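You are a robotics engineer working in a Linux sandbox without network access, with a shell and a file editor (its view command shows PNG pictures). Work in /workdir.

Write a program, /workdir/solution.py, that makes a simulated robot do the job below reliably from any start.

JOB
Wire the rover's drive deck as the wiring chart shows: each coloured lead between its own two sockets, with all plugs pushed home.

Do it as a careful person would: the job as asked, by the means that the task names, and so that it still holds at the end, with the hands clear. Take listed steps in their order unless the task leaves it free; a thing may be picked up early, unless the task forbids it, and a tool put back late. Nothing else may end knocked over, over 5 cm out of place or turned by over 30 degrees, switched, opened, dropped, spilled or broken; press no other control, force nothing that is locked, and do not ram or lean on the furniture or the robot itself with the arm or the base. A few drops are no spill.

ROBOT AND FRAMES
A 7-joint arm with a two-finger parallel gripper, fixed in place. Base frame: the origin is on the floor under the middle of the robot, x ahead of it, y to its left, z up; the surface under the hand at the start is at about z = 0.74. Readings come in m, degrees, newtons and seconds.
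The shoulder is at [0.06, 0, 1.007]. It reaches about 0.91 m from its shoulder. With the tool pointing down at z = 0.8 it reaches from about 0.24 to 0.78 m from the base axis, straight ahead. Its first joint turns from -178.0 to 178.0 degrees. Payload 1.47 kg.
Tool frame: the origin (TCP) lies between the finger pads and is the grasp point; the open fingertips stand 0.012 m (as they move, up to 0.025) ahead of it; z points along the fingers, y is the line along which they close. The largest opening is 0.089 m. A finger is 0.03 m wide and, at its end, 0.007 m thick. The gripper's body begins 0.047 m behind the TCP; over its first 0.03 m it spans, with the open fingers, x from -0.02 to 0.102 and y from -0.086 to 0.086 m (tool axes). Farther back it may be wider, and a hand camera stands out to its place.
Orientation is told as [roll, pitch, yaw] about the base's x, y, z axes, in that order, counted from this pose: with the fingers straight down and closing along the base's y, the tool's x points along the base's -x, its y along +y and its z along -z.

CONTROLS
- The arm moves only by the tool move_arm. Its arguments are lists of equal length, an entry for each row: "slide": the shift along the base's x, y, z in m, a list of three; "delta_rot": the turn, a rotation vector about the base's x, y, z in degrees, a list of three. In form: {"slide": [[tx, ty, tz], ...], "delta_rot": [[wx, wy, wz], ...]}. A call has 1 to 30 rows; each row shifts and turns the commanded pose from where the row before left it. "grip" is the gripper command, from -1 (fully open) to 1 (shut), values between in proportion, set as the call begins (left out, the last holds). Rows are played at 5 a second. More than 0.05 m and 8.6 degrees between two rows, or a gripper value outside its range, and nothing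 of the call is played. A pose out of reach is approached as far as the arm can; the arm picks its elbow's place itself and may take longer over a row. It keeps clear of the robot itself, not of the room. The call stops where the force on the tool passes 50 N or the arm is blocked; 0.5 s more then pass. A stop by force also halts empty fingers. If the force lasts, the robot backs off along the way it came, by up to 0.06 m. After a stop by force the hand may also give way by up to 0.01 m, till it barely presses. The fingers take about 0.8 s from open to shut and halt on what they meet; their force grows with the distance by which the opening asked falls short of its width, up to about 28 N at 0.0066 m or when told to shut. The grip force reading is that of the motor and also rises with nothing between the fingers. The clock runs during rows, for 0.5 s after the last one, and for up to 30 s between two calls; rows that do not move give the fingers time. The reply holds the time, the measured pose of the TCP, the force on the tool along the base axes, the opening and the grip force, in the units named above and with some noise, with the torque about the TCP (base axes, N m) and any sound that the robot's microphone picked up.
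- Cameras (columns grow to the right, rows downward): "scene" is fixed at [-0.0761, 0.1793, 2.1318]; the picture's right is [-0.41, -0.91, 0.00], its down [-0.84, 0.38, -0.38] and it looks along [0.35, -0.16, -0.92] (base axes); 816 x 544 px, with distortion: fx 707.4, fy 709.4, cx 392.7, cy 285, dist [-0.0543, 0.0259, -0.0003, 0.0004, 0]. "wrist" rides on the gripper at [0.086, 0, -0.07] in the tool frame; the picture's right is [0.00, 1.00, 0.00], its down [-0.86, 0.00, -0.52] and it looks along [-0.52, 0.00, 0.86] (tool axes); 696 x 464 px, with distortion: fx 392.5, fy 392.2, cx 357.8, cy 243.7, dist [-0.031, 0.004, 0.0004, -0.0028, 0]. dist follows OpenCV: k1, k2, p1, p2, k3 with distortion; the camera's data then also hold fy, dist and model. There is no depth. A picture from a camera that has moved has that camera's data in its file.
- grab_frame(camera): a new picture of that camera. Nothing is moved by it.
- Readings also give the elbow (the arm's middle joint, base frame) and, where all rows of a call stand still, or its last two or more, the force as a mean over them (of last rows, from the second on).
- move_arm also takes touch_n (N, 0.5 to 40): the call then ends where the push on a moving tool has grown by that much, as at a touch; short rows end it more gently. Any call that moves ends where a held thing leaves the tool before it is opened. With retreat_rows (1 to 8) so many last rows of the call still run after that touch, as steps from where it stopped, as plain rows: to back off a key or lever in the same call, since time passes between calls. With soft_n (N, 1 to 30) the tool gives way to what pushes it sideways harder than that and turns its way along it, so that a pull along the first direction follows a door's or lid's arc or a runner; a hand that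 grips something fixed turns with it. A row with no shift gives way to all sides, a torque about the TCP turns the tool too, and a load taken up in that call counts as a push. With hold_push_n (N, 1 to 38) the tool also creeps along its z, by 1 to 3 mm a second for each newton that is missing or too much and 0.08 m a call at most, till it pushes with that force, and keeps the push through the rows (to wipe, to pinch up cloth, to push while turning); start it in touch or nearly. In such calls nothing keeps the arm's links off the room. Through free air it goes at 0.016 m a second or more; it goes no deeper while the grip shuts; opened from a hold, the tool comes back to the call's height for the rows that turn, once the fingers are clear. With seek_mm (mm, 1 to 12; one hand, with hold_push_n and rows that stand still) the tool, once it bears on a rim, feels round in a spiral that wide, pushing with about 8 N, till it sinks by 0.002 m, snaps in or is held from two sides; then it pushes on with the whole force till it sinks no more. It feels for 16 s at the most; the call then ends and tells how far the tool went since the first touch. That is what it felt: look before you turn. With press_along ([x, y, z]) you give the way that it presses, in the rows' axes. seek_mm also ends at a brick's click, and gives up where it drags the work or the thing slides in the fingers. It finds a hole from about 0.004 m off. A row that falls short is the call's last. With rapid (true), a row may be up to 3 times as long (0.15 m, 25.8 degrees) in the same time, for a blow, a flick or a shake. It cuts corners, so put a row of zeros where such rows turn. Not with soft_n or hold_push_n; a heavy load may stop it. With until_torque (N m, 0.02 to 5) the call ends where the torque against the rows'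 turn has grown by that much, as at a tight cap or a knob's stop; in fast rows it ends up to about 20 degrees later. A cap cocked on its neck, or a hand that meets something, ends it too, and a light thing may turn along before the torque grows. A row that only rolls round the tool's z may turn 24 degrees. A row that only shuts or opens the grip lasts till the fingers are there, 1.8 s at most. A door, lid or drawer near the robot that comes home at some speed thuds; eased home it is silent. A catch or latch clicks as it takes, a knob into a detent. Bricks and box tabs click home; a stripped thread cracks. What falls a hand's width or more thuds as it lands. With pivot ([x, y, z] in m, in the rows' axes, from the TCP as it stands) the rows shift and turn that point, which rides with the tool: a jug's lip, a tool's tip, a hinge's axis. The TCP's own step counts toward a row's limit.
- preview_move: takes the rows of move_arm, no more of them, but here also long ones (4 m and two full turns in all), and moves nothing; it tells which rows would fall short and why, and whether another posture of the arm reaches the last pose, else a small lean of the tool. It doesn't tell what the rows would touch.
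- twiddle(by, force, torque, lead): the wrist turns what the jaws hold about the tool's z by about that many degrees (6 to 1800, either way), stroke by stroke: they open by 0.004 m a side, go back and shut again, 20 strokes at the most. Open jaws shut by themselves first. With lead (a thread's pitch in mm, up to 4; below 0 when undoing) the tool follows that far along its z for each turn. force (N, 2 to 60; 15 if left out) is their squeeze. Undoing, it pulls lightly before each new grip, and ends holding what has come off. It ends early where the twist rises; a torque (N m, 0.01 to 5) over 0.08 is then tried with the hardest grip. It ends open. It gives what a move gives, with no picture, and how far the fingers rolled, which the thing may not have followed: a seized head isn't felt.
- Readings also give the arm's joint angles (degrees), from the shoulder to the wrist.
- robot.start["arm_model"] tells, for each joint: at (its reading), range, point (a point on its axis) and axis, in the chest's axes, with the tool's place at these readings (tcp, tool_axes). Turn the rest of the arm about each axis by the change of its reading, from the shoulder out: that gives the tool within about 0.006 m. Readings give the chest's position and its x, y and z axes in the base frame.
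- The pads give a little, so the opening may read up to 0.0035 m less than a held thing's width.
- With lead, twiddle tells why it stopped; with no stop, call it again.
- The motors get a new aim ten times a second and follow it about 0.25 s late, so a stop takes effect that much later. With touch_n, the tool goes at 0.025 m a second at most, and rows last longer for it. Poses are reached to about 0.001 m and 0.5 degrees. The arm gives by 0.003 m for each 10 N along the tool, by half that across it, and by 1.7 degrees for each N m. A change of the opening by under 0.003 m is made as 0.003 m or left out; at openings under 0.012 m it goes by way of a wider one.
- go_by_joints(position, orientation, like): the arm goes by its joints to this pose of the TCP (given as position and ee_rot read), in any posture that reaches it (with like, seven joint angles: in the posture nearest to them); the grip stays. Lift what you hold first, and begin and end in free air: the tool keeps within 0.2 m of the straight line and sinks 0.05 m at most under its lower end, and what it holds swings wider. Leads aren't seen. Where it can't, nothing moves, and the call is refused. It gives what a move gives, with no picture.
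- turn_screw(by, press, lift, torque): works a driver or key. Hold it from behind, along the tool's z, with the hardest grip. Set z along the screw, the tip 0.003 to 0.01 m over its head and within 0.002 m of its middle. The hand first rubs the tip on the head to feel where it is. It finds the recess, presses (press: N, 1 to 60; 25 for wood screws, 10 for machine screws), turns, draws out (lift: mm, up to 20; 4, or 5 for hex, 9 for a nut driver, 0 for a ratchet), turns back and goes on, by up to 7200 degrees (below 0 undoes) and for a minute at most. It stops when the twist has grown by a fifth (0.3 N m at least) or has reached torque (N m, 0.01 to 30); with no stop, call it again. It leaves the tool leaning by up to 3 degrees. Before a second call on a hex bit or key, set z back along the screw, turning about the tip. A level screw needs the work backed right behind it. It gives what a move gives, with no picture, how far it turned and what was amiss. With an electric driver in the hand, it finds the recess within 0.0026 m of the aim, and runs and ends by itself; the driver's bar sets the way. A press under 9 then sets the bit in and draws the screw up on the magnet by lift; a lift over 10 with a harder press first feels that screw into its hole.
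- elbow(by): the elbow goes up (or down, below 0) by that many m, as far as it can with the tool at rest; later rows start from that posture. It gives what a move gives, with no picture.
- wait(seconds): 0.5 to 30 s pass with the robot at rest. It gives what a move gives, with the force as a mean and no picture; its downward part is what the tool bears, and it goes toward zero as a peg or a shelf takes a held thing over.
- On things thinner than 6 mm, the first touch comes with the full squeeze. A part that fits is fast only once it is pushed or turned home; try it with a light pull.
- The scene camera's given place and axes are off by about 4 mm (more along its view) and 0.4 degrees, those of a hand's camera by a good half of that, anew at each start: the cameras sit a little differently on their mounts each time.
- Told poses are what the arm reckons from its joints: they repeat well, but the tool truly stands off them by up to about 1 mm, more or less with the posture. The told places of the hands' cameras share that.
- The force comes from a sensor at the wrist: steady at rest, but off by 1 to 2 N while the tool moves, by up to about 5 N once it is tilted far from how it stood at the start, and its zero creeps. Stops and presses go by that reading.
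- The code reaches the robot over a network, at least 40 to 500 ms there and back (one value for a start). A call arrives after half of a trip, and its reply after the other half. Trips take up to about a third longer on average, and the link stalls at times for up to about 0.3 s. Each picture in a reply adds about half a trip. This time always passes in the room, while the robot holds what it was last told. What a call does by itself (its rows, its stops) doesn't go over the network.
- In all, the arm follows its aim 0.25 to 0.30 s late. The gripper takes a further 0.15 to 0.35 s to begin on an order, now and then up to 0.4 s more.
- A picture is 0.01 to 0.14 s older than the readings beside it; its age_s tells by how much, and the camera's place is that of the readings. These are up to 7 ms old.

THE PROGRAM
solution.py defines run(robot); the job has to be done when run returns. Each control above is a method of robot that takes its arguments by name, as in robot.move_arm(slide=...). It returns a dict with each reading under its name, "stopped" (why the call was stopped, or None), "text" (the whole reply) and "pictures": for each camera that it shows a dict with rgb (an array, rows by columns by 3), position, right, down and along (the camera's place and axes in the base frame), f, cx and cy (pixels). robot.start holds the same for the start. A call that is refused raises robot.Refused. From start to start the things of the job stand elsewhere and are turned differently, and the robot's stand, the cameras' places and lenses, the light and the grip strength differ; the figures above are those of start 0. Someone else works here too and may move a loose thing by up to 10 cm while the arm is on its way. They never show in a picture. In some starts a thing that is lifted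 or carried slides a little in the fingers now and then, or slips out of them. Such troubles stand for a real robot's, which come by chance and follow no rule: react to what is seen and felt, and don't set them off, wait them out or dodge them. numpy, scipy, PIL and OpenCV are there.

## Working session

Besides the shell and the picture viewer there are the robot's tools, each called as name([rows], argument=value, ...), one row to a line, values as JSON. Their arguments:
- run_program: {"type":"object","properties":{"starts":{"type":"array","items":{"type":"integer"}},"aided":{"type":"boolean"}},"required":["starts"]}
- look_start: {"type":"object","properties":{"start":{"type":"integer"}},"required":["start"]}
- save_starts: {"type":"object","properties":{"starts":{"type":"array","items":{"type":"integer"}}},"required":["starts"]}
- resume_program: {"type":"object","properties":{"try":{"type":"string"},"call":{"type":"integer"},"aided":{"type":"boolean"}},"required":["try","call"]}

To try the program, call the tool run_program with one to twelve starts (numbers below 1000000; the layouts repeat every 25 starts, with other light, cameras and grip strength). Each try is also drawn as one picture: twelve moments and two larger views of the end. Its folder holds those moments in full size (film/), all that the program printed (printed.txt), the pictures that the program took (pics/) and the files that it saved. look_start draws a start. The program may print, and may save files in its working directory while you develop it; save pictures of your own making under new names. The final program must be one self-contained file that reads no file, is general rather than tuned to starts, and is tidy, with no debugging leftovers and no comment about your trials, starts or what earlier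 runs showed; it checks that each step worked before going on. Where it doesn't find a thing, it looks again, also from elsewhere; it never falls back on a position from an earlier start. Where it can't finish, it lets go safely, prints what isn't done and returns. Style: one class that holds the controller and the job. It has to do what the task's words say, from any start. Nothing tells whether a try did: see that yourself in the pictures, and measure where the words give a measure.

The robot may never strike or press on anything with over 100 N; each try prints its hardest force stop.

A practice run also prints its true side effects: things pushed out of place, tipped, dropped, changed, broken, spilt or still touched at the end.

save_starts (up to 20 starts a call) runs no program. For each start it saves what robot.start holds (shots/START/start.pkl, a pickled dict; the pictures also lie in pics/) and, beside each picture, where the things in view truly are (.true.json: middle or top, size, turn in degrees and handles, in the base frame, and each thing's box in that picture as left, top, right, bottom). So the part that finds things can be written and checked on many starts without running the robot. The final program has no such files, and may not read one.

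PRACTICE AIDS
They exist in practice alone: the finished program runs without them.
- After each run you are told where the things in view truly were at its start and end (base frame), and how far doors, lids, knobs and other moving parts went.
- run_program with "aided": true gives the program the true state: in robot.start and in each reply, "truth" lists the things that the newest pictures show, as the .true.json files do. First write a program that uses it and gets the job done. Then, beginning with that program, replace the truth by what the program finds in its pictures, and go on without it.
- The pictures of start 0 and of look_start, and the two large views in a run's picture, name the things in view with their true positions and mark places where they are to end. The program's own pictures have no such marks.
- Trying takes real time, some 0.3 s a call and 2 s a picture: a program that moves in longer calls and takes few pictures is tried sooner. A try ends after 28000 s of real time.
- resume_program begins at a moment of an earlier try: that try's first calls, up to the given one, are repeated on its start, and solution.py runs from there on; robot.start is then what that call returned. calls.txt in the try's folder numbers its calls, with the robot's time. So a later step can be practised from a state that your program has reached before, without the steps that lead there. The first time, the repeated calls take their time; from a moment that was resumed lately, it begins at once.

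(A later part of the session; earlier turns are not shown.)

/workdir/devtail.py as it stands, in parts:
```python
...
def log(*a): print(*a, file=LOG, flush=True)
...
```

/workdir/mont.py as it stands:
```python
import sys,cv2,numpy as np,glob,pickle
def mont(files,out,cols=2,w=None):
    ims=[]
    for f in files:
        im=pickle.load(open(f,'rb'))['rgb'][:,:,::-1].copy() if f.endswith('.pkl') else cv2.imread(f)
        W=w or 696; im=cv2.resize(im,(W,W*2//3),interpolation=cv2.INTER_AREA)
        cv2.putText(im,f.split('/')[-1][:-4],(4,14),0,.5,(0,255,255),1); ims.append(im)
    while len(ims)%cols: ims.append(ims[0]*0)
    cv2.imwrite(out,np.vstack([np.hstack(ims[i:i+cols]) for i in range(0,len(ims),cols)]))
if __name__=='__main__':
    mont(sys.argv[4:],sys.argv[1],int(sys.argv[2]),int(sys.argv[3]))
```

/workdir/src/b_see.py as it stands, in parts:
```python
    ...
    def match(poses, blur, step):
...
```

View /workdir/runs/042_start160/film.png

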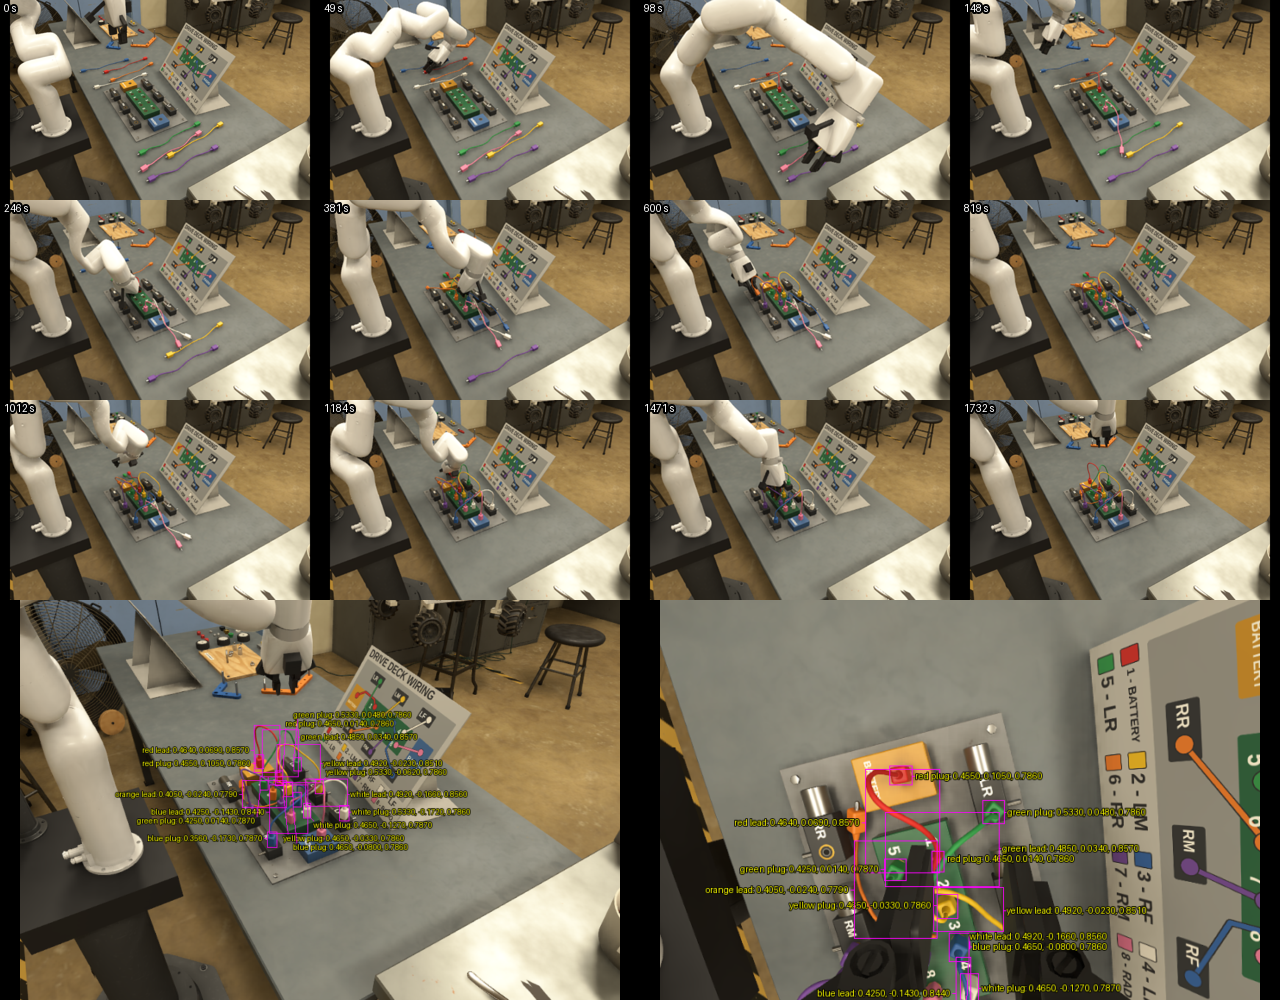

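```bash
cd /workdir && sed -n 374,497p runs/042_start160/log.txt | cut -c1-250
```

```text
wire_end [orange] call 314
take [orange] call 314
  315 t565 go0  [0.4838 0.2194 1.1685] [90.0 17.8] F [-0.1, 0.7, 0.3] M [-0.11, -0.01, 0.01] 0.026 0.1 J [37, -4, -17, 91, 16, 86, -70] 
   pic 51 
 find_plugs -> [[[0.3428 0.1500 0.7501 74.9 9.9 -23.8]] shot]
  318 t569 mo9 grip=0.4151 [0.4553 0.1069 0.9515] [74.8 36.3] F [-0.3, 1.0, 1.2] M [-0.22, 0.01, -0.02] 0.026 0.0 J  
   pic 52 
   refit True [0.3436 0.1502 0.7520 76.9 24.6 -32.5] 0.2s
  321 t572 mo8 grip=0.3460 [0.3421 0.1415 0.8464] [76.9 35.3] F [-0.3, 0.8, 1.2] M [-0.19, 0.02, -0.02] 0.0288 0.0 J  
   pic 53 
   refit True [0.3459 0.1493 0.7583 78.0 26.2 -35.3] 0.4s
  324 t574 mo3 grip=0.3417 [0.3444 0.1406 0.8133] [78.3 34.0] F [-0.5, 0.9, 1.0] M [-0.18, -0.02, -0.04] 0.0288 0.0 J  
  325 t576 mo3 touc=8 [0.3441 0.1413 0.7830] [77.7 33.6] F [-0.5, 0.7, 1.0] M [-0.18, -0.03, -0.03] 0.0288 0.0 J  
  326 t578 mo1 grip=1.0000 [0.3440 0.1413 0.7831] [77.7 33.5] F [-0.6, 0.7, 1.2] M [-0.17, -0.02, -0.03] 0.0225 27.8 J  
  327 t579 mo2  [0.3436 0.1402 0.8225] [78.2 34.0] F [-0.4, 0.9, 0.5] M [-0.15, -0.02, -0.03] 0.0225 27.5 J  
bring_second [RR 6] call 327
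  329 t582 mo13  [0.3488 0.0623 0.8609] [114.1 -26.1] F [0.1, 0.0, -1.2] M [-0.06, 0.01, 0.0] 0.0225 28.0 J [13, -24, 15, 161, -28, 47, -67] 
plug_in [RR] call 329
   pic 54 believed [-6.3  0.  26.1] a30 off-vertical 4
set_in [[0.3561 0.0475 0.7714] 114.1 -26.1] call 330
  331 t584 mo2  [0.3508 0.0620 0.8326] [114.0 -26.0] F [0.0, 0.1, -1.0] M [-0.07, 0.0, 0.01] 0.0225 27.8 J  
  332 t585 mo2 touc=6 [0.3498 0.0618 0.8180] [114.1 -25.9] F [-0.1, 0.1, -1.2] M [-0.06, -0.02, 0.02] 0.0225 28.2 J  
  333 t600 mo3 hold=28 seek=6 soft=1 [0.3479 0.0682 0.8008] [113.8 -28.7] F [-1.8, -0.3, 2.0] M [-0.06, 0.03, 0.03] 0.016 28.1 J  the tool went since the first touch: [-0.0022, 0.0063, -0.0153] stopped in row 3: it sank and bears again, or is held fr
rock_home [114.1 10] call 333
  334 t602 mo7 hold=35 soft=1 [0.3480 0.0682 0.8006] [113.8 -28.7] F [-2.2, -1.2, 37.9] M [-0.05, 0.06, -0.02] 0.016 27.5 J  
  335 t605 mo7 hold=35 soft=1 [0.3479 0.0683 0.8006] [113.8 -29.0] F [1.6, 0.3, 33.0] M [-0.09, 0.03, -0.06] 0.016 28.4 J  
  336 t606 mo4 hold=14 [0.3481 0.0627 0.8039] [114.4 -20.4] F [-4.2, 8.5, 20.1] M [-0.32, -0.14, 0.03] 0.016 28.6 J  
  337 t608 mo7 hold=35 soft=1 [0.3469 0.0650 0.8002] [114.2 -20.9] F [-0.2, -1.3, 32.4] M [-0.34, -0.23, -0.03] 0.016 28.1 J  
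  338 t610 mo6 hold=14 [0.3424 0.0718 0.8005] [113.6 -35.0] F [11.1, -6.2, 18.1] M [-0.25, -0.51, -0.1] 0.016 28.1 J  
  339 t612 mo7 hold=35 soft=1 [0.3427 0.0713 0.8004] [113.8 -34.0] F [1.1, -1.7, 36.2] M [-0.04, -0.45, -0.06] 0.016 27.9 J  
stir [[0.3561 0.0475 0.7714] 114.1] call 339
  340 t614 mo4 hold=2 soft=1 [0.3391 0.0680 0.8011] [114.1 -33.0] F [-0.7, 1.7, 3.8] M [-0.07, -0.04, 0.0] 0.016 28.2 J  
  341 t615 mo5  [0.3380 0.0657 0.8140] [114.0 -32.9] F [0.1, 0.1, -1.7] M [-0.12, -0.01, 0.02] 0.016 27.8 J  
  342 t620 mo12 touc=10 [0.3388 0.0569 0.8180] [114.0 -25.9] F [0.0, 0.1, -1.2] M [-0.08, 0.0, 0.02] 0.016 27.5 J  
 set_in -> False
set_in [[0.3561 0.0475 0.7714] 114.1 -26.1] call 342
  343 t621 mo2  [0.3496 0.0618 0.8326] [114.1 -26.3] F [0.0, 0.1, -1.3] M [-0.08, -0.01, 0.02] 0.016 28.2 J  
  344 t623 mo2 touc=6 [0.3500 0.0623 0.8184] [114.1 -25.9] F [0.0, 0.0, -1.4] M [-0.07, -0.02, 0.03] 0.016 27.8 J  
  345 t641 mo3 hold=28 seek=6 soft=1 [0.3439 0.0609 0.8005] [112.2 -26.3] F [1.8, -6.3, 8.5] M [-0.17, -0.14, -0.05] 0.016 28.3 J  the tool went since the first touch: [-0.0061, -0.0014, -0.0001]
  346 t643 mo6 hold=24 [0.3438 0.0609 0.8004] [112.2 -26.3] F [-5.0, -9.1, 24.9] M [-0.15, -0.12, 0.0] 0.016 27.8 J  
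rock_home [114.1 10] call 346
  347 t645 mo7 hold=35 soft=1 [0.3432 0.0600 0.8001] [112.4 -25.3] F [-1.8, -2.4, 34.8] M [0.12, -0.29, 0.05] 0.016 27.6 J  
  348 t647 mo7 hold=35 soft=1 [0.3431 0.0599 0.8001] [112.4 -25.3] F [-0.1, -2.4, 36.4] M [0.12, -0.38, 0.01] 0.016 27.9 J  
  349 t648 mo3 hold=14 [0.3422 0.0550 0.7997] [112.8 -19.6] F [1.5, 5.5, 12.5] M [0.23, -0.16, 0.03] 0.016 27.9 J  
  350 t650 mo7 hold=35 soft=1 [0.3418 0.0549 0.7994] [112.6 -19.6] F [-2.8, -2.3, 39.4] M [0.3, -0.26, 0.09] 0.016 27.5 J  
  351 t653 mo7 hold=14 [0.3357 0.0622 0.8002] [112.7 -36.0] F [9.5, -5.1, 18.3] M [-0.22, -0.52, -0.05] 0.016 27.7 J  
  352 t655 mo7 hold=35 soft=1 [0.3357 0.0619 0.8000] [112.8 -35.6] F [0.8, -3.1, 36.5] M [-0.13, -0.54, 0.03] 0.016 28.1 J  
stir [[0.3561 0.0475 0.7714] 114.1] call 352
  353 t656 mo4 hold=2 soft=1 [0.3313 0.0580 0.8007] [112.8 -34.5] F [-0.9, -0.2, 3.3] M [-0.14, -0.06, 0.01] 0.016 28.3 J  
  354 t658 mo5  [0.3312 0.0578 0.8153] [112.8 -34.7] F [0.0, 0.1, -1.6] M [-0.13, -0.04, 0.02] 0.016 28.0 J  
  355 t663 mo13 touc=10 [0.3388 0.0572 0.8166] [113.9 -25.7] F [-0.1, 0.1, -1.2] M [-0.07, -0.02, 0.03] 0.016 28.1 J [11, -18, 15, 165, -35, 39, -59] 
 set_in -> False
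  356 t665 mo5  [0.3390 0.0576 0.8618] [114.0 -26.0] F [0.0, 0.0, -1.6] M [-0.1, -0.01, 0.02] 0.016 28.3 J  
disentangle [] call 356
  357 t668 mo3 touc=4 [0.3389 0.0569 0.9317] [114.0 -25.7] F [0.1, 0.0, -1.6] M [-0.08, -0.01, 0.03] 0.016 27.8 J  
plug_in !! the plug did not go home
wire_end !! the plug did not go home
wire_end [orange] call 357
bring_second [RR 6] call 357
  359 t671 mo10  [0.3618 0.0621 0.8600] [69.0 -26.2] F [-0.6, 0.3, -1.5] M [-0.12, -0.03, 0.06] 0.016 28.2 J  
plug_in [RR] call 359
   pic 55 believed [-6.3  0.  26.1] a30 off-vertical 4
set_in [[0.3561 0.0476 0.7712] 69.0 -26.2] call 360
  361 t673 mo2  [0.3613 0.0618 0.8327] [68.9 -26.0] F [-0.7, 0.5, -1.7] M [-0.15, -0.04, 0.08] 0.016 27.8 J  
  362 t674 mo2 touc=6 [0.3616 0.0622 0.8181] [69.0 -26.0] F [-0.9, 0.5, -1.8] M [-0.16, -0.06, 0.08] 0.016 27.9 J  
  363 t693 mo3 hold=28 seek=6 soft=1 [0.3684 0.0627 0.8005] [69.5 -25.7] F [-1.7, 3.9, 4.3] M [0.0, 0.04, 0.05] 0.016 27.6 J  the tool went since the first touch: [0.0067, 0.0007, 0.0]
  364 t695 mo6 hold=24 [0.3687 0.0626 0.8004] [69.5 -25.8] F [-8.3, 0.9, 24.6] M [0.03, 0.41, 0.11] 0.016 27.7 J  
rock_home [69.0 10] call 364
  365 t697 mo7 hold=35 soft=1 [0.3683 0.0625 0.8004] [69.5 -25.3] F [-2.0, 0.3, 33.7] M [0.08, 0.3, 0.09] 0.016 27.9 J  
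  366 t699 mo7 hold=35 soft=1 [0.3682 0.0625 0.8005] [69.4 -25.3] F [-0.3, -0.7, 33.1] M [0.04, 0.27, 0.1] 0.016 28.3 J  
  367 t700 mo3 hold=14 [0.3657 0.0592 0.8003] [69.4 -20.0] F [3.9, 4.4, 11.4] M [0.05, -0.07, 0.02] 0.016 28.6 J  
  368 t702 mo7 hold=35 soft=1 [0.3668 0.0590 0.7997] [69.8 -20.2] F [0.4, -0.4, 33.5] M [0.07, 0.19, 0.1] 0.016 27.8 J  
  369 t704 mo6 hold=14 [0.3693 0.0666 0.8004] [68.8 -35.7] F [5.6, -2.9, 17.6] M [-0.29, 0.02, 0.14] 0.016 28.5 J  
  370 t706 mo7 hold=35 soft=1 [0.3707 0.0660 0.7997] [69.1 -36.4] F [-1.4, -0.5, 35.8] M [-0.16, 0.44, 0.14] 0.016 28.1 J  
stir [[0.3561 0.0476 0.7712] 69.0] call 370
  371 t708 mo4 hold=2 soft=1 [0.3675 0.0650 0.8000] [69.0 -35.8] F [-1.7, 2.8, 2.1] M [-0.15, 0.05, 0.1] 0.016 27.7 J  
  372 t709 mo5  [0.3673 0.0649 0.8140] [68.9 -36.2] F [-0.9, 0.6, -2.3] M [-0.25, -0.01, 0.12] 0.016 28.1 J  
  373 t714 mo13 touc=10 [0.3499 0.0662 0.8171] [68.9 -25.7] F [-0.7, 0.5, -1.8] M [-0.16, -0.03, 0.07] 0.016 27.9 J [9, -3, 16, 148, -21, 56, -30] 
 set_in -> False
set_in [[0.3561 0.0476 0.7712] 69.0 -26.2] call 373
  374 t715 mo2  [0.3618 0.0618 0.8326] [69.0 -26.2] F [-0.9, 0.4, -1.7] M [-0.15, -0.07, 0.08] 0.016 27.7 J  
  375 t717 mo2 touc=6 [0.3618 0.0619 0.8187] [69.5 -25.8] F [-1.0, 0.3, -1.5] M [-0.11, -0.09, 0.1] 0.016 28.0 J  
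  376 t735 mo3 hold=28 seek=6 soft=1 [0.3682 0.0605 0.8003] [69.4 -25.5] F [-1.3, 4.0, 4.2] M [-0.01, -0.01, 0.05] 0.016 28.0 J  the tool went since the first touch: [0.0065, -0.0011, -0.0001]
  377 t737 mo6 hold=24 [0.3685 0.0604 0.8002] [69.4 -25.7] F [-7.0, 0.6, 22.5] M [0.01, 0.36, 0.1] 0.016 28.4 J  
rock_home [69.0 10] call 377
  378 t739 mo7 hold=35 soft=1 [0.3681 0.0603 0.8002] [69.3 -25.2] F [-2.0, -0.5, 34.0] M [0.07, 0.31, 0.09] 0.016 28.2 J  
  379 t741 mo7 hold=35 soft=1 [0.3680 0.0602 0.8002] [69.3 -25.0] F [-0.7, -0.7, 35.4] M [0.08, 0.26, 0.1] 0.016 28.2 J  
  380 t742 mo3 hold=14 [0.3659 0.0571 0.8003] [69.3 -20.1] F [3.5, 5.6, 11.5] M [0.12, -0.12, -0.01] 0.016 28.5 J  
  381 t744 mo7 hold=35 soft=1 [0.3669 0.0569 0.7997] [69.6 -20.4] F [0.6, -0.8, 33.9] M [0.15, 0.22, 0.09] 0.016 28.2 J  
  382 t746 mo6 hold=14 [0.3694 0.0644 0.8002] [69.1 -35.8] F [5.8, -4.6, 17.7] M [-0.32, -0.01, 0.21] 0.016 27.9 J  
  383 t749 mo7 hold=35 soft=1 [0.3709 0.0637 0.7996] [69.1 -36.3] F [-0.8, -0.8, 35.2] M [-0.19, 0.43, 0.18] 0.016 27.9 J  
stir [[0.3561 0.0476 0.7712] 69.0] call 383
  384 t750 mo4 hold=2 soft=1 [0.3678 0.0631 0.8000] [68.6 -36.0] F [-2.4, 2.1, 5.5] M [-0.17, 0.06, 0.13] 0.016 28.1 J  
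  385 t752 mo5  [0.3675 0.0626 0.8138] [69.0 -36.1] F [-1.0, 0.4, -2.2] M [-0.22, -0.03, 0.11] 0.016 28.1 J  
  386 t756 mo13 touc=10 [0.3501 0.0652 0.8168] [68.7 -25.8] F [-0.7, 0.3, -1.6] M [-0.11, -0.04, 0.07] 0.016 27.3 J [9, -3, 15, 148, -21, 56, -30] 
 set_in -> False
  387 t758 mo5  [0.3502 0.0654 0.8616] [68.7 -25.8] F [-0.7, 0.3, -1.8] M [-0.14, -0.02, 0.07] 0.016 27.7 J  
disentangle [] call 387
  388 t762 mo3 touc=4 [0.3502 0.0654 0.9317] [68.7 -25.9] F [-0.9, 0.2, -1.9] M [-0.12, -0.07, 0.09] 0.016 28.2 J  
plug_in !! the plug did not go home
wire_end !! the plug did not go home
wire_end [orange] call 388
put_back [] call 388
 lay_ways -> [91.9 95.9 87.9 107.9]
  390 t766 mo13  [0.4173 0.1652 0.8004] [91.9 44.8] F [-0.8, 1.3, 1.1] M [-0.27, -0.07, -0.06] 0.016 28.2 J [27, 9, -21, 145, 71, 52, -145] 
  391 t767 mo2 touc=5 [0.4178 0.1646 0.7888] [91.9 45.1] F [-1.0, 0.9, 1.8] M [-0.27, -0.1, -0.08] 0.016 27.9 J  stopped in row 1: the force on the tool changed by as much as was asked; the commanded pose now lies on the row's line, as far along as t
  392 t769 mo1 grip=0.4151 [0.4167 0.1652 0.7889] [92.0 45.1] F [-1.0, 1.4, 1.1] M [-0.26, -0.08, -0.07] 0.026 0.1 J  
  393 t770 mo3  [0.4168 0.1653 0.8237] [92.0 45.0] F [-0.9, 1.5, 1.1] M [-0.25, -0.08, -0.07] 0.026 0.0 J  
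disentangle [] call 393
  394 t776 mo5 touc=4 [0.4143 0.2346 0.9316] [91.9 45.0] F [-0.9, 1.5, 1.2] M [-0.29, -0.07, -0.07] 0.026 0.1 J  
  395 t778 mo4  [0.4148 0.2348 1.0111] [91.9 30.2] F [-0.8, 0.8, 0.6] M [-0.15, -0.07, -0.05] 0.026 0.0 J  
take [orange] call 395
  396 t779 go0  [0.4837 0.2191 1.1683] [90.0 17.9] F [-0.6, 0.4, 0.3] M [-0.08, -0.07, -0.01] 0.026 0.1 J [25, -4, -6, 91, 16, 87, -71] 
   pic 56 
 find_plugs -> [[[0.3930 0.1417 0.7555 197.1 40.4 3.0]] shot]
  399 t784 mo17 grip=0.4151 [0.3747 0.2600 0.9214] [-170.9 24.9] F [-1.4, 0.7, -0.7] M [-0.09, -0.11, 0.08] 0.026 0.0 J [38, 9, -5, 112, 11, 82, -159] 
   pic 57 
   refit True [0.3939 0.1453 0.7717 196.1 41.0 5.7] 1.2s
  402 t788 mo7 grip=0.3962 [0.3957 0.1457 0.8679] [-170.6 19.0] F [-1.4, 0.6, -0.6] M [-0.07, -0.14, 0.06] 0.026 0.1 J  
   pic 58 
   refit True [0.3965 0.1403 0.7595 8.2 18.9 -0.8473] 1.1s
take !! the plug is out of reach
wire_end !! the plug is out of reach
wire_end [orange] call 403
```

```bash
cd /workdir && n=$(grep -n "wire_end \[orange\] call 299" runs/042_start157/log.txt | cut -d: -f1); sed -n "$n,$((n+160))p" runs/042_start157/log.txt | cut -c1-200
```

```text
wire_end [orange] call 299
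take [orange] call 299
  300 t487 go0  [0.5856 0.2196 1.1687] [90.1 17.7] F [0.6, -0.8, 0.4] M [0.1, 0.08, 0.0] 0.026 0.1 J [0, 19, 21, 63, 10, 93, -69] 
   pic 50 
 find_plugs -> [[[0.4384 0.1478 0.7508 75.6 11.4 -23.7]] shot]
  303 t490 mo11 grip=0.4151 [0.3184 0.1634 0.9128] [75.4 42.1] F [1.1, -1.3, 0.2] M [0.08, 0.14, 0.1] 0.026 0.1 J  
   pic 51 
   refit True [0.4395 0.1488 0.7551 79.0 25.8 -15.4] 0.2s
  306 t493 mo8 grip=0.3847 [0.4383 0.1402 0.8495] [79.1 34.6] F [0.4, -0.9, 0.6] M [0.03, 0.06, 0.01] 0.026 0.0 J  
   pic 52 
   refit True [0.4394 0.1486 0.7560 79.8 21.8 -17.6] 0.3s
  309 t495 mo3 grip=0.3796 [0.4374 0.1379 0.8099] [80.0 37.8] F [0.6, -1.5, 0.5] M [0.09, 0.09, 0.04] 0.026 0.1 J  
  310 t497 mo3 touc=8 [0.4372 0.1376 0.7804] [79.5 38.4] F [0.7, -1.0, 0.9] M [0.0, 0.1, 0.04] 0.026 0.1 J  
  311 t498 mo1 grip=1.0000 [0.4372 0.1376 0.7804] [79.5 38.4] F [1.0, -0.8, 0.8] M [0.0, 0.15, 0.06] 0.0223 28.1 J  
  312 t499 mo2  [0.4385 0.1387 0.8194] [80.0 38.2] F [0.9, -1.0, 0.2] M [0.05, 0.13, 0.06] 0.0223 28.1 J  
bring_second [RR 6] call 312
  314 t503 mo15  [0.4470 0.0598 0.8620] [126.8 -25.7] F [0.1, -0.3, 0.4] M [0.05, 0.04, -0.01] 0.0223 27.9 J [-9, -10, 27, 150, -35, 36, -81] 
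plug_in [RR] call 314
   pic 53 believed [-5.9  0.  26.9] a30 off-vertical 4
set_in [[0.4574 0.0474 0.7720] 126.8 -25.7] call 315
  316 t504 mo2  [0.4484 0.0593 0.8338] [126.8 -25.9] F [-0.3, -0.3, 0.6] M [0.07, 0.01, 0.01] 0.0223 27.8 J  
  317 t505 mo2 touc=6 [0.4484 0.0597 0.8198] [126.7 -26.4] F [0.0, -0.2, 0.6] M [0.04, 0.04, -0.01] 0.0223 27.9 J  
  318 t514 mo3 hold=28 seek=6 soft=1 [0.4472 0.0619 0.8046] [125.4 -35.7] F [-0.4, -0.1, 1.0] M [-0.02, 0.02, 0.01] 0.0223 28.3 J  the tool went since the first touch: [-0.0016, 0.0017, -0.011] stoppe
rock_home [126.8 10] call 318
  319 t515 mo4 hold=14 [0.4496 0.0590 0.8070] [125.3 -28.4] F [-8.4, 1.0, 14.5] M [-0.24, 0.08, -0.07] 0.0223 27.9 J  
  320 t517 mo7 hold=35 soft=1 [0.4483 0.0593 0.8022] [125.5 -31.0] F [-3.1, -0.6, 33.6] M [-0.47, -0.23, -0.01] 0.0223 28.0 J  
  321 t519 mo3 hold=14 [0.4493 0.0577 0.8036] [126.0 -25.3] F [2.1, 3.6, 15.3] M [-0.21, -0.29, 0.06] 0.0223 28.0 J  
  322 t521 mo7 hold=35 soft=1 [0.4499 0.0583 0.8026] [125.2 -26.2] F [-2.1, 0.1, 35.1] M [-0.51, -0.25, -0.06] 0.0223 28.4 J  
  323 t522 mo3 hold=14 [0.4509 0.0565 0.8038] [125.7 -19.4] F [4.4, 4.3, 13.2] M [0.04, -0.28, 0.16] 0.0223 27.4 J  
  324 t524 mo7 hold=35 soft=1 [0.4514 0.0576 0.8031] [124.9 -20.7] F [-1.2, -0.9, 36.2] M [-0.33, -0.22, -0.02] 0.0223 28.1 J  
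  325 t526 mo6 hold=14 [0.4466 0.0636 0.8025] [124.0 -34.5] F [12.4, -3.3, 15.5] M [-0.09, -0.56, -0.01] 0.0223 27.8 J  
  326 t528 mo7 hold=35 soft=1 [0.4470 0.0634 0.8025] [124.2 -33.7] F [0.2, 0.0, 34.9] M [-0.02, -0.42, 0.05] 0.0223 27.7 J  
stir [[0.4574 0.0474 0.7720] 126.8] call 326
  327 t529 mo4 hold=2 soft=1 [0.4474 0.0631 0.8035] [124.1 -32.9] F [-0.2, 1.1, 8.2] M [-0.08, -0.08, 0.03] 0.0223 27.6 J  
  328 t530 mo4  [0.4450 0.0610 0.8145] [124.2 -32.3] F [-0.3, -0.1, 0.9] M [0.06, 0.03, 0.0] 0.0223 28.0 J  
  329 t535 mo12 touc=10 [0.4382 0.0530 0.8182] [126.5 -26.3] F [-0.3, -0.3, 0.5] M [0.05, 0.01, 0.0] 0.0223 28.3 J  
 set_in -> False
set_in [[0.4574 0.0474 0.7720] 126.8 -25.7] call 329
  330 t536 mo2  [0.4481 0.0600 0.8346] [127.1 -25.9] F [-0.1, 0.0, 0.1] M [-0.01, 0.03, -0.02] 0.0223 27.6 J  
  331 t537 mo2 touc=6 [0.4483 0.0600 0.8194] [127.1 -25.8] F [-0.4, -0.2, 0.3] M [0.04, -0.02, 0.02] 0.0223 27.5 J  
  332 t551 mo3 hold=28 seek=6 soft=1 [0.4487 0.0603 0.8028] [126.8 -27.7] F [-1.7, -0.2, 2.3] M [0.02, 0.07, -0.02] 0.0223 27.7 J  the tool went since the first touch: [-0.0009, 0.0005, -0.0028] stopp
rock_home [126.8 10] call 332
  333 t553 mo7 hold=35 soft=1 [0.4478 0.0604 0.8022] [126.4 -29.2] F [-3.2, -2.6, 35.7] M [0.1, -0.27, -0.04] 0.0223 27.5 J  
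  334 t555 mo7 hold=35 soft=1 [0.4476 0.0603 0.8021] [126.3 -29.3] F [0.0, 0.4, 33.5] M [0.04, -0.3, -0.09] 0.0223 27.8 J  
  335 t556 mo4 hold=14 [0.4504 0.0562 0.8036] [126.8 -19.6] F [4.4, 5.5, 16.1] M [0.01, -0.17, 0.05] 0.0223 27.4 J  
  336 t558 mo7 hold=35 soft=1 [0.4509 0.0574 0.8023] [126.3 -21.5] F [-2.4, 0.8, 34.5] M [-0.3, -0.28, -0.05] 0.0223 27.8 J  
  337 t560 mo6 hold=14 [0.4459 0.0632 0.8023] [125.4 -35.0] F [11.6, -2.6, 15.0] M [-0.08, -0.54, 0.01] 0.0223 27.9 J  
  338 t562 mo7 hold=35 soft=1 [0.4462 0.0631 0.8023] [125.6 -34.6] F [-1.1, -1.6, 36.4] M [-0.07, -0.47, 0.1] 0.0223 27.7 J  
stir [[0.4574 0.0474 0.7720] 126.8] call 338
  339 t563 mo4 hold=2 soft=1 [0.4457 0.0621 0.8042] [125.7 -33.5] F [1.3, 2.1, 7.8] M [-0.01, -0.09, 0.04] 0.0223 28.3 J  
  340 t565 mo4  [0.4436 0.0600 0.8135] [125.8 -33.3] F [-0.2, -0.6, 0.2] M [0.07, 0.01, 0.02] 0.0223 27.8 J  
  341 t569 mo12 touc=10 [0.4385 0.0524 0.8192] [126.6 -25.9] F [-0.5, 0.1, -0.1] M [-0.02, -0.05, 0.01] 0.0223 28.1 J  
 set_in -> False
  342 t571 mo5  [0.4382 0.0524 0.8642] [126.7 -26.0] F [-0.1, -0.1, 0.5] M [0.03, 0.01, -0.01] 0.0223 28.3 J  
disentangle [] call 342
  343 t574 mo3 touc=4 [0.4386 0.0529 0.9323] [126.7 -26.0] F [-0.3, -0.5, 0.1] M [0.06, -0.02, 0.02] 0.0223 27.9 J  
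plug_in !! the plug did not go home
wire_end !! the plug did not go home
wire_end [orange] call 343
bring_second [RR 6] call 343
  345 t577 mo10  [0.4593 0.0621 0.8607] [81.9 -26.0] F [-0.3, -0.4, 0.6] M [0.13, -0.05, 0.04] 0.0223 27.7 J  
plug_in [RR] call 345
   pic 54 believed [-5.9  0.  26.9] a30 off-vertical 4
set_in [[0.4577 0.0472 0.7719] 81.9 -26.0] call 346
  347 t578 mo2  [0.4592 0.0626 0.8347] [81.9 -26.0] F [-0.5, -0.5, 0.6] M [0.15, -0.08, 0.05] 0.0223 28.1 J  
  348 t580 mo2 touc=6 [0.4602 0.0626 0.8199] [81.9 -26.0] F [-0.3, -1.1, 0.2] M [0.2, -0.05, 0.03] 0.0223 27.7 J  
  349 t591 mo3 hold=28 seek=6 soft=1 [0.4592 0.0634 0.8023] [81.9 -29.7] F [0.1, -1.2, 0.3] M [0.1, -0.11, 0.07] 0.0223 28.0 J  the tool went since the first touch: [-0.0013, 0.0005, -0.0034] stopped 
rock_home [81.9 10] call 349
  350 t593 mo7 hold=35 soft=1 [0.4593 0.0636 0.8022] [81.9 -30.1] F [0.5, -2.2, 33.6] M [0.07, 0.02, 0.05] 0.0223 27.7 J  
  351 t595 mo7 hold=35 soft=1 [0.4593 0.0636 0.8022] [81.9 -30.0] F [0.6, -1.4, 35.3] M [0.07, 0.07, 0.03] 0.0223 27.7 J  
  352 t597 mo5 hold=14 [0.4583 0.0580 0.8039] [82.5 -19.8] F [6.0, 4.7, 15.7] M [0.06, -0.24, 0.06] 0.0223 27.9 J  
  353 t599 mo7 hold=35 soft=1 [0.4590 0.0589 0.8020] [82.0 -21.4] F [-1.1, -0.2, 33.8] M [0.02, -0.22, 0.14] 0.0223 28.3 J  
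  354 t601 mo6 hold=14 [0.4594 0.0660 0.8025] [81.1 -35.2] F [7.6, -4.7, 15.0] M [-0.02, -0.49, 0.05] 0.0223 28.0 J  
  355 t603 mo7 hold=35 soft=1 [0.4594 0.0661 0.8024] [81.0 -35.4] F [-2.3, -1.1, 34.7] M [-0.08, -0.45, 0.03] 0.0223 27.9 J  
stir [[0.4577 0.0472 0.7719] 81.9] call 355
  356 t604 mo4 hold=2 soft=1 [0.4589 0.0653 0.8034] [81.5 -35.0] F [1.2, 1.1, 6.3] M [0.13, -0.14, 0.08] 0.0223 27.9 J  
  357 t605 mo4  [0.4567 0.0635 0.8148] [81.5 -35.3] F [-0.5, -0.5, 0.1] M [0.11, -0.08, 0.05] 0.0223 27.9 J  
  358 t610 mo13 touc=10 [0.4483 0.0646 0.8183] [81.5 -26.1] F [-0.7, -0.2, -0.2] M [0.05, -0.11, 0.06] 0.0223 27.5 J [0, 10, 21, 132, -32, 56, -39] 
 set_in -> False
set_in [[0.4577 0.0472 0.7719] 81.9 -26.0] call 358
  359 t611 mo2  [0.4596 0.0622 0.8345] [82.0 -25.6] F [-0.6, -0.5, 0.5] M [0.14, -0.09, 0.05] 0.0223 28.5 J  
  360 t612 mo2 touc=6 [0.4599 0.0631 0.8197] [82.1 -26.2] F [-0.5, -0.4, 0.3] M [0.11, -0.07, 0.05] 0.0223 28.1 J  
  361 t627 mo3 hold=28 seek=6 soft=1 [0.4591 0.0616 0.8024] [80.7 -27.0] F [-0.6, -1.0, 1.7] M [0.15, -0.09, 0.05] 0.0223 27.8 J  the tool went since the first touch: [-0.0009, -0.001, -0.003] stopped
rock_home [81.9 10] call 361
  362 t629 mo7 hold=35 soft=1 [0.4593 0.0617 0.8023] [80.6 -27.3] F [-2.5, -1.9, 35.9] M [0.12, 0.03, 0.04] 0.0223 28.0 J  
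  363 t631 mo7 hold=35 soft=1 [0.4593 0.0617 0.8023] [80.6 -27.3] F [-1.4, -0.3, 35.0] M [0.09, 0.05, 0.0] 0.0223 28.3 J  
  364 t632 mo3 hold=14 [0.4588 0.0580 0.8035] [81.0 -20.2] F [6.7, 4.1, 13.6] M [0.09, -0.23, 0.1] 0.0223 27.3 J  
  365 t634 mo7 hold=35 soft=1 [0.4592 0.0587 0.8020] [80.7 -21.4] F [-0.7, -0.6, 35.1] M [0.01, -0.25, 0.01] 0.0223 28.2 J  
  366 t636 mo6 hold=14 [0.4599 0.0658 0.8023] [79.9 -35.1] F [6.5, -3.9, 16.2] M [-0.01, -0.51, 0.11] 0.0223 27.7 J  
  367 t638 mo7 hold=35 soft=1 [0.4600 0.0660 0.8023] [79.7 -35.6] F [-1.7, -1.5, 34.4] M [-0.04, -0.38, 0.09] 0.0223 27.6 J  
stir [[0.4577 0.0472 0.7719] 81.9] call 367
  368 t639 mo4 hold=2 soft=1 [0.4591 0.0653 0.8029] [80.4 -35.3] F [1.4, 1.3, 6.1] M [0.14, -0.16, 0.11] 0.0223 27.7 J  
  369 t640 mo4  [0.4568 0.0626 0.8151] [79.9 -35.2] F [-0.7, -0.8, 0.5] M [0.18, -0.12, 0.07] 0.0223 28.0 J  
  370 t645 mo13 touc=10 [0.4477 0.0644 0.8182] [82.2 -26.3] F [-0.6, -0.2, 0.5] M [0.11, -0.08, 0.06] 0.0223 27.5 J [1, 10, 20, 133, -32, 56, -39] 
 set_in -> False
  371 t647 mo5  [0.4478 0.0649 0.8627] [82.2 -26.3] F [-0.3, -0.6, 0.1] M [0.13, -0.06, 0.04] 0.0221 28.0 J  
disentangle [] call 371
  372 t650 mo3 touc=4 [0.4474 0.0645 0.9326] [82.2 -26.2] F [-0.5, -0.9, 0.1] M [0.18, -0.09, 0.05] 0.0221 28.5 J  
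plug_in !! the plug did not go home
wire_end !! the plug did not go home
wire_end [orange] call 372
put_back [] call 372
 lay_ways -> [92.2 96.2 108.2 88.2]
  374 t654 mo12  [0.5182 0.1644 0.8011] [92.2 45.0] F [0.6, -1.2, 0.1] M [0.08, 0.06, 0.02] 0.0221 28.4 J  
  375 t656 mo2 touc=5 [0.5184 0.1648 0.7725] [92.2 44.9] F [0.4, -0.6, 3.5] M [-0.02, 0.06, 0.04] 0.0221 27.9 J  
  376 t657 mo1 grip=0.3678 [0.5176 0.1643 0.7722] [92.2 44.8] F [0.8, -1.3, 1.8] M [0.02, 0.04, 0.02] 0.0281 0.6 J  
  377 t658 mo3  [0.5175 0.1644 0.8064] [92.2 44.8] F [0.9, -1.6, 0.5] M [0.1, 0.08, 0.07] 0.0281 0.1 J  
disentangle [] call 377
  378 t665 mo5 touc=4 [0.5157 0.2342 0.9325] [92.3 45.1] F [0.8, -1.5, 0.3] M [0.1, 0.07, 0.05] 0.0281 0.1 J  
  379 t667 mo4  [0.5151 0.2347 1.0126] [92.1 29.8] F [0.1, -1.0, 0.7] M [0.07, 0.01, -0.01] 0.0281 0.0 J  
take [orange] call 379
  380 t668 go0  [0.5862 0.2185 1.1685] [90.0 17.9] F [0.4, -0.5, 0.3] M [0.06, 0.06, 0.0] 0.0281 0.2 J [0, 19, 21, 63, 10, 92, -69] 
   pic 55 
 find_plugs -> [[[0.5028 0.1553 0.7535 55.7 32.2 9.0]] shot]
  383 t672 mo10 grip=0.4151 [0.4029 0.2227 0.9188] [55.6 25.2] F [0.3, -0.3, 0.3] M [-0.02, 0.06, -0.02] 0.0248 0.1 J  
   pic 56 
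   refit True [0.5025 0.1550 0.7522 55.5 25.8 8.9] 0.3s
  386 t675 mo10 grip=0.4036 [0.5148 0.1726 0.8410] [55.5 -14.0] F [-0.4, -0.5, -0.1] M [0.09, -0.08, 0.02] 0.0248 0.0 J  
   pic 57 
   refit True [0.5022 0.1548 0.7529 55.2 26.1 5.4] 0.2s
  389 t676 mo3 grip=0.4151 [0.5086 0.1639 0.8027] [55.3 -13.9] F [-0.5, -0.4, 0.2] M [0.1, -0.11, 0.04] 0.0248 0.0 J  
  390 t678 mo3 touc=8 [0.5048 0.1608 0.7747] [55.2 -13.9] F [1.0, 3.7, 2.2] M [0.13, -0.14, 0.08] 0.0248 0.1 J  
  391 t680 mo1 grip=1.0000 [0.5041 0.1582 0.7735] [55.1 -13.9] F [0.3, -1.2, 1.6] M [0.17, -0.05, 0.0] 0.0161 27.9 J  
  392 t681 mo2  [0.5052 0.1590 0.8130] [55.2 -14.5] F [-0.3, -0.7, 0.0] M [0.13, -0.07, 0.01] 0.0161 28.1 J  
put_back [] call 392
 lay_ways -> [92.2 96.2 108.2 88.2]
  394 t685 mo13  [0.5177 0.1770 0.8000] [91.8 -2.7] F [0.3, -0.9, 0.0] M [0.15, 0.04, 0.0] 0.0161 27.4 J [-8, 22, 31, 122, -21, 42, -55] 
  395 t687 mo2 touc=5 [0.5176 0.1778 0.7723] [92.3 -2.8] F [-0.1, -0.7, 1.2] M [0.08, -0.01, -0.01] 0.0161 27.7 J  stopped in row 2: the force on the tool changed by as much as was asked; the commande
  396 t689 mo1 grip=0.4151 [0.5176 0.1778 0.7724] [92.3 -2.8] F [-0.3, -0.5, 1.1] M [0.05, -0.05, 0.0] 0.026 0.0 J  
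  397 t690 mo3  [0.5177 0.1782 0.8065] [92.3 -2.8] F [0.0, -0.7, -0.2] M [0.12, 0.0, -0.01] 0.026 0.3 J  
disentangle [] call 397
  398 t697 mo5 touc=4 [0.5154 0.2478 0.9328] [92.1 10.0] F [0.6, -1.0, 0.2] M [0.15, 0.07, 0.0] 0.026 0.1 J  
  399 t698 mo4  [0.5151 0.2479 1.0119] [92.2 10.1] F [0.8, -0.6, 0.3] M [0.08, 0.1, 0.01] 0.026 0.0 J  
take [orange] call 399
  400 t700 go0  [0.5855 0.2184 1.1695] [89.9 18.1] F [0.4, -0.8, 0.1] M [0.1, 0.03, 0.0] 0.026 0.1 J [0, 19, 21, 64, 10, 92, -69] 
   pic 58 
 find_plugs -> [[[0.4837 0.1503 0.7476 58.2 0.0226 -0.0046]] shot]
  403 t703 mo10 grip=0.4151 [0.3763 0.2038 0.9121] [58.2 41.7] F [0.6, -0.9, 0.5] M [0.0, 0.11, 0.04] 0.026 0.1 J  
   pic 59 
   refit True [0.4846 0.1516 0.7534 59.3 28.4 -3.7] 0.3s
  406 t706 mo8 grip=0.4151 [0.4803 0.1448 0.8477] [59.4 31.8] F [0.1, -0.4, -0.2] M [0.02, 0.03, -0.02] 0.026 0.1 J  
   pic 60 
   refit True [0.4844 0.1517 0.7541 60.3 26.2 4.8] 0.5s
  409 t708 mo3 grip=0.4151 [0.4801 0.1443 0.8093] [60.3 33.6] F [0.8, -0.4, 0.3] M [-0.02, 0.12, 0.03] 0.026 0.0 J  
  410 t710 mo3 touc=8 [0.4802 0.1442 0.7792] [60.2 34.1] F [0.8, -0.6, 0.4] M [0.0, 0.12, 0.03] 0.026 0.0 J  
  411 t711 mo1 grip=1.0000 [0.4801 0.1443 0.7791] [60.3 34.1] F [0.8, -0.7, 0.2] M [0.02, 0.1, 0.03] 0.0161 27.3 J  
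  412 t712 mo2  [0.4804 0.1440 0.8185] [60.2 33.6] F [0.7, -0.9, 0.4] M [0.01, 0.12, 0.03] 0.0161 28.2 J  
bring_second [RR 6] call 412
  414 t717 mo19  [0.4428 0.0542 0.8606] [157.1 -26.0] F [0.1, 0.2, 0.1] M [-0.07, 0.04, -0.05] 0.0161 27.4 J [-9, -16, 19, 160, -34, 16, -116] 
plug_in [RR] call 414
   pic 61 believed [-6.5  0.  26.4] a30 off-vertical 4
set_in [[0.4574 0.0472 0.7723] 157.1 -26.0] call 415
  416 t718 mo2  [0.4431 0.0527 0.8340] [157.0 -26.0] F [-0.1, -0.1, 0.4] M [-0.01, 0.04, -0.02] 0.0161 28.4 J  
  417 t719 mo2 touc=6 [0.4434 0.0537 0.8191] [157.1 -26.0] F [-0.2, 0.2, -0.2] M [-0.06, -0.01, -0.04] 0.0161 27.6 J  
  418 t727 mo3 hold=28 seek=6 soft=1 [0.4396 0.0562 0.8046] [155.1 -29.7] F [-0.2, 0.2, 0.9] M [-0.08, -0.01, -0.05] 0.0161 28.1 J  the tool went since the first touch: [-0.0038, 0.0027, -0.0106] hear
 set_in -> True
push_fully [[0.4574 0.0472 0.7723]] call 418
  419 t729 mo7 hold=32 soft=1 [0.4399 0.0562 0.8031] [154.9 -32.1] F [-0.2, 0.6, 29.2] M [-0.22, -0.27, -0.05] 0.0161 28.2 J  
  420 t730 mo4 hold=2 soft=1 [0.4401 0.0560 0.8034] [155.0 -31.5] F [-0.8, -0.4, 10.2] M [-0.17, -0.16, -0.05] 0.0161 28.1 J  
  421 t732 mo1 grip=0.4151 [0.4400 0.0561 0.8034] [155.0 -31.5] F [-0.3, 0.3, 0.4] M [-0.09, -0.01, -0.06] 0.026 0.1 J  
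  422 t733 mo3  [0.4386 0.0558 0.8342] [155.0 -30.5] F [0.0, 0.1, 0.2] M [-0.05, 0.03, -0.04] 0.026 0.2 J  
```

```bash
cd /workdir && python3 mont.py v/a.png 3 620 runs/042_start160/q053.png runs/042_start160/q054.png runs/042_start160/q055.png runs/042_start157/q052.png runs/042_start157/q053.png runs/042_start157/q054.png
```

```text
(no output)
```

View /workdir/v/a.png

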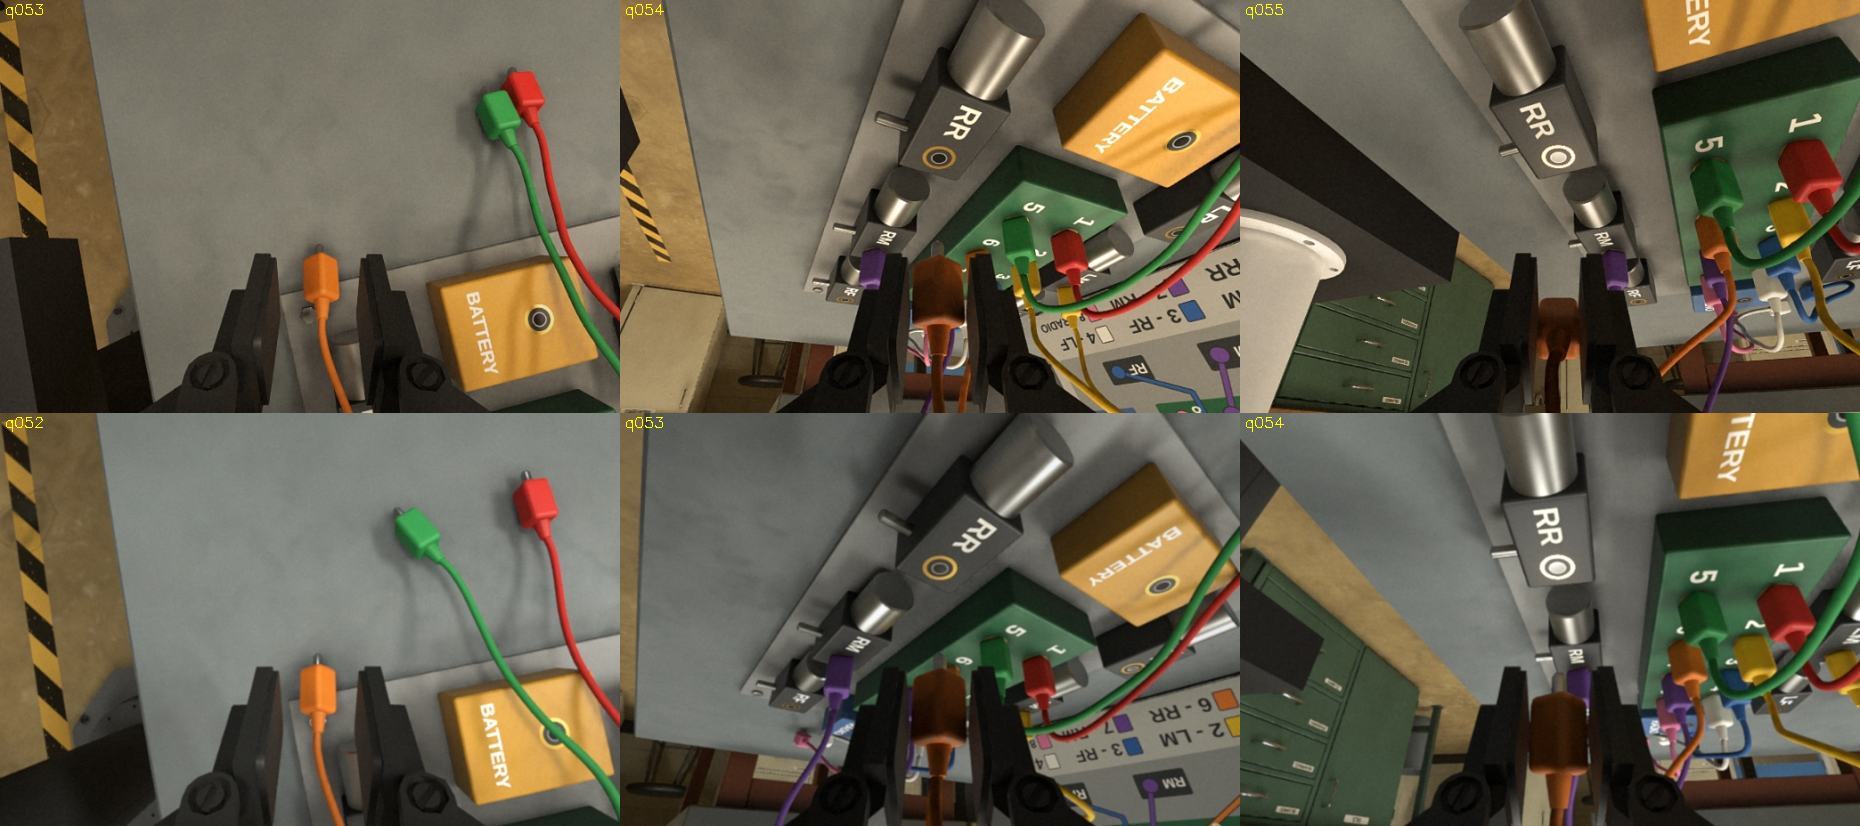

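```bash
cd /workdir && python3 - <<'E'
import glob,re
# every pick-up by the edges, and what came of it
for f in sorted(glob.glob('runs/0[2-4]*_start*/log.txt')):
    if int(f[5:8])<24: continue
    L=open(f).read().split('\n')
    for i,l in enumerate(L):
        if l.startswith('plug_in ['):
            prev=next((x for x in L[i::-1] if re.search(r'\] (0\.0\d+) [\d.]+ J',x)),None)
            op=float(re.search(r'\] (0\.0\d+) [\d.]+ J',prev)[1])
            if op>.0175:
                seq=[]
                for x in L[i+1:i+80]:
                    if x.startswith('wire_end'): break
                    m=re.search(r'\[(\S+) (\S+) (\S+)\] \[(\S+) (\S+)\] F .*\] (0\.0\d+) [\d.]+ J',x)
                    if m and 'hold=' in x: seq.append(f"{re.search(r'hold=(\d+)',x)[1]}:{float(m[3])*1000:.0f}/{float(m[5]):.0f}/{float(m[6])*1000:.0f}"+('*SNAP*' if 'snap' in x else ''))
                    elif re.match(r'(swivel|stir|feel_tip|plug_in !!)',x): seq.append(x.split(' [')[0])
                print(f[5:-8],l[8:20],op,' '.join(seq[:9]))
E
```

```text
024_start28 [RF] call 33 0.0228 28:802/-35/22*SNAP* 2:802/-35/22
024_start35 [RR] call 30 0.0228 28:803/-33/22*SNAP* 2:803/-33/22
025_start56 [RR] call 30 0.0224 28:803/-34/22*SNAP* 2:803/-34/22
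025_start57 [RR] call 30 0.0224 28:809/-26/16 24:806/-27/16 35:806/-27/16 35:806/-28/16 14:806/-20/16*SNAP* 2:807/-19/16
025_start58 [RR] call 30 0.0216 28:802/-30/22*SNAP* 2:802/-30/22
025_start63 [LM] call 32 0.0212 28:805/-34/16 14:807/-29/16 35:806/-29/16 35:806/-29/16 14:808/-19/16 35:803/-22/16*SNAP* 2:804/-22/16
025_start65 [LM] call 30 0.0209 28:801/-30/16*SNAP* 2:801/-30/16
031_start76 [RF] call 33 0.0224 28:801/-35/22*SNAP* 2:801/-35/22 30:800/-38/22 2:800/-38/22
031_start84 [RR] call 32 0.0227 swivel 13:812/-31/23 13:812/-31/22 13:809/-30/22 10:809/-30/22 28:803/-34/16 14:807/-21/16 35:802/-23/16*SNAP* 2:803/-23/16
031_start88 [RF] call 34 0.0223 28:804/-35/22 14:806/-28/22 35:803/-30/22 35:802/-30/22 14:805/-20/22 35:803/-21/22 14:802/-36/22 35:801/-34/22 stir
031_start92 [RR] call 30 0.0227 28:804/-30/16*SNAP* 2:804/-30/16 30:807/-33/16 2:808/-33/16
042_start150 [LM] call 29 0.0223 28:801/-34/22*SNAP* 2:801/-34/22 32:800/-37/22 2:800/-38/22 32:799/-40/22 2:799/-40/22
042_start153 [RF] call 38 0.0224 28:801/-35/22*SNAP* 2:801/-35/22 32:800/-38/22 2:801/-38/22 32:800/-41/22 2:800/-41/22
042_start155 [LR] call 40 0.0221 28:803/-31/16*SNAP* 2:803/-31/16 32:805/-34/16 2:805/-34/16
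042_start156 [RR] call 32 0.0208 28:806/-28/16*SNAP* 32:805/-31/16 2:805/-29/16
042_start157 [RR] call 31 0.0223 28:805/-36/22 14:807/-28/22 35:802/-31/22 14:804/-25/22 35:803/-26/22 14:804/-19/22 35:803/-21/22 14:802/-34/22 35:802/-34/22
042_start157 [RR] call 34 0.0223 28:802/-30/22 35:802/-30/22 35:802/-30/22 14:804/-20/22 35:802/-21/22 14:802/-35/22 35:802/-35/22 stir 2:803/-35/22
042_start158 [RR] call 31 0.0227 28:802/-29/22*SNAP* 2:802/-29/22 32:802/-32/22 2:803/-32/22 32:802/-34/22 2:802/-33/22
042_start160 [RR] call 32 0.0225 28:801/-29/16 35:801/-29/16 35:801/-29/16 14:804/-20/16 35:800/-21/16 14:800/-35/16 35:800/-34/16 stir 2:801/-33/16
```

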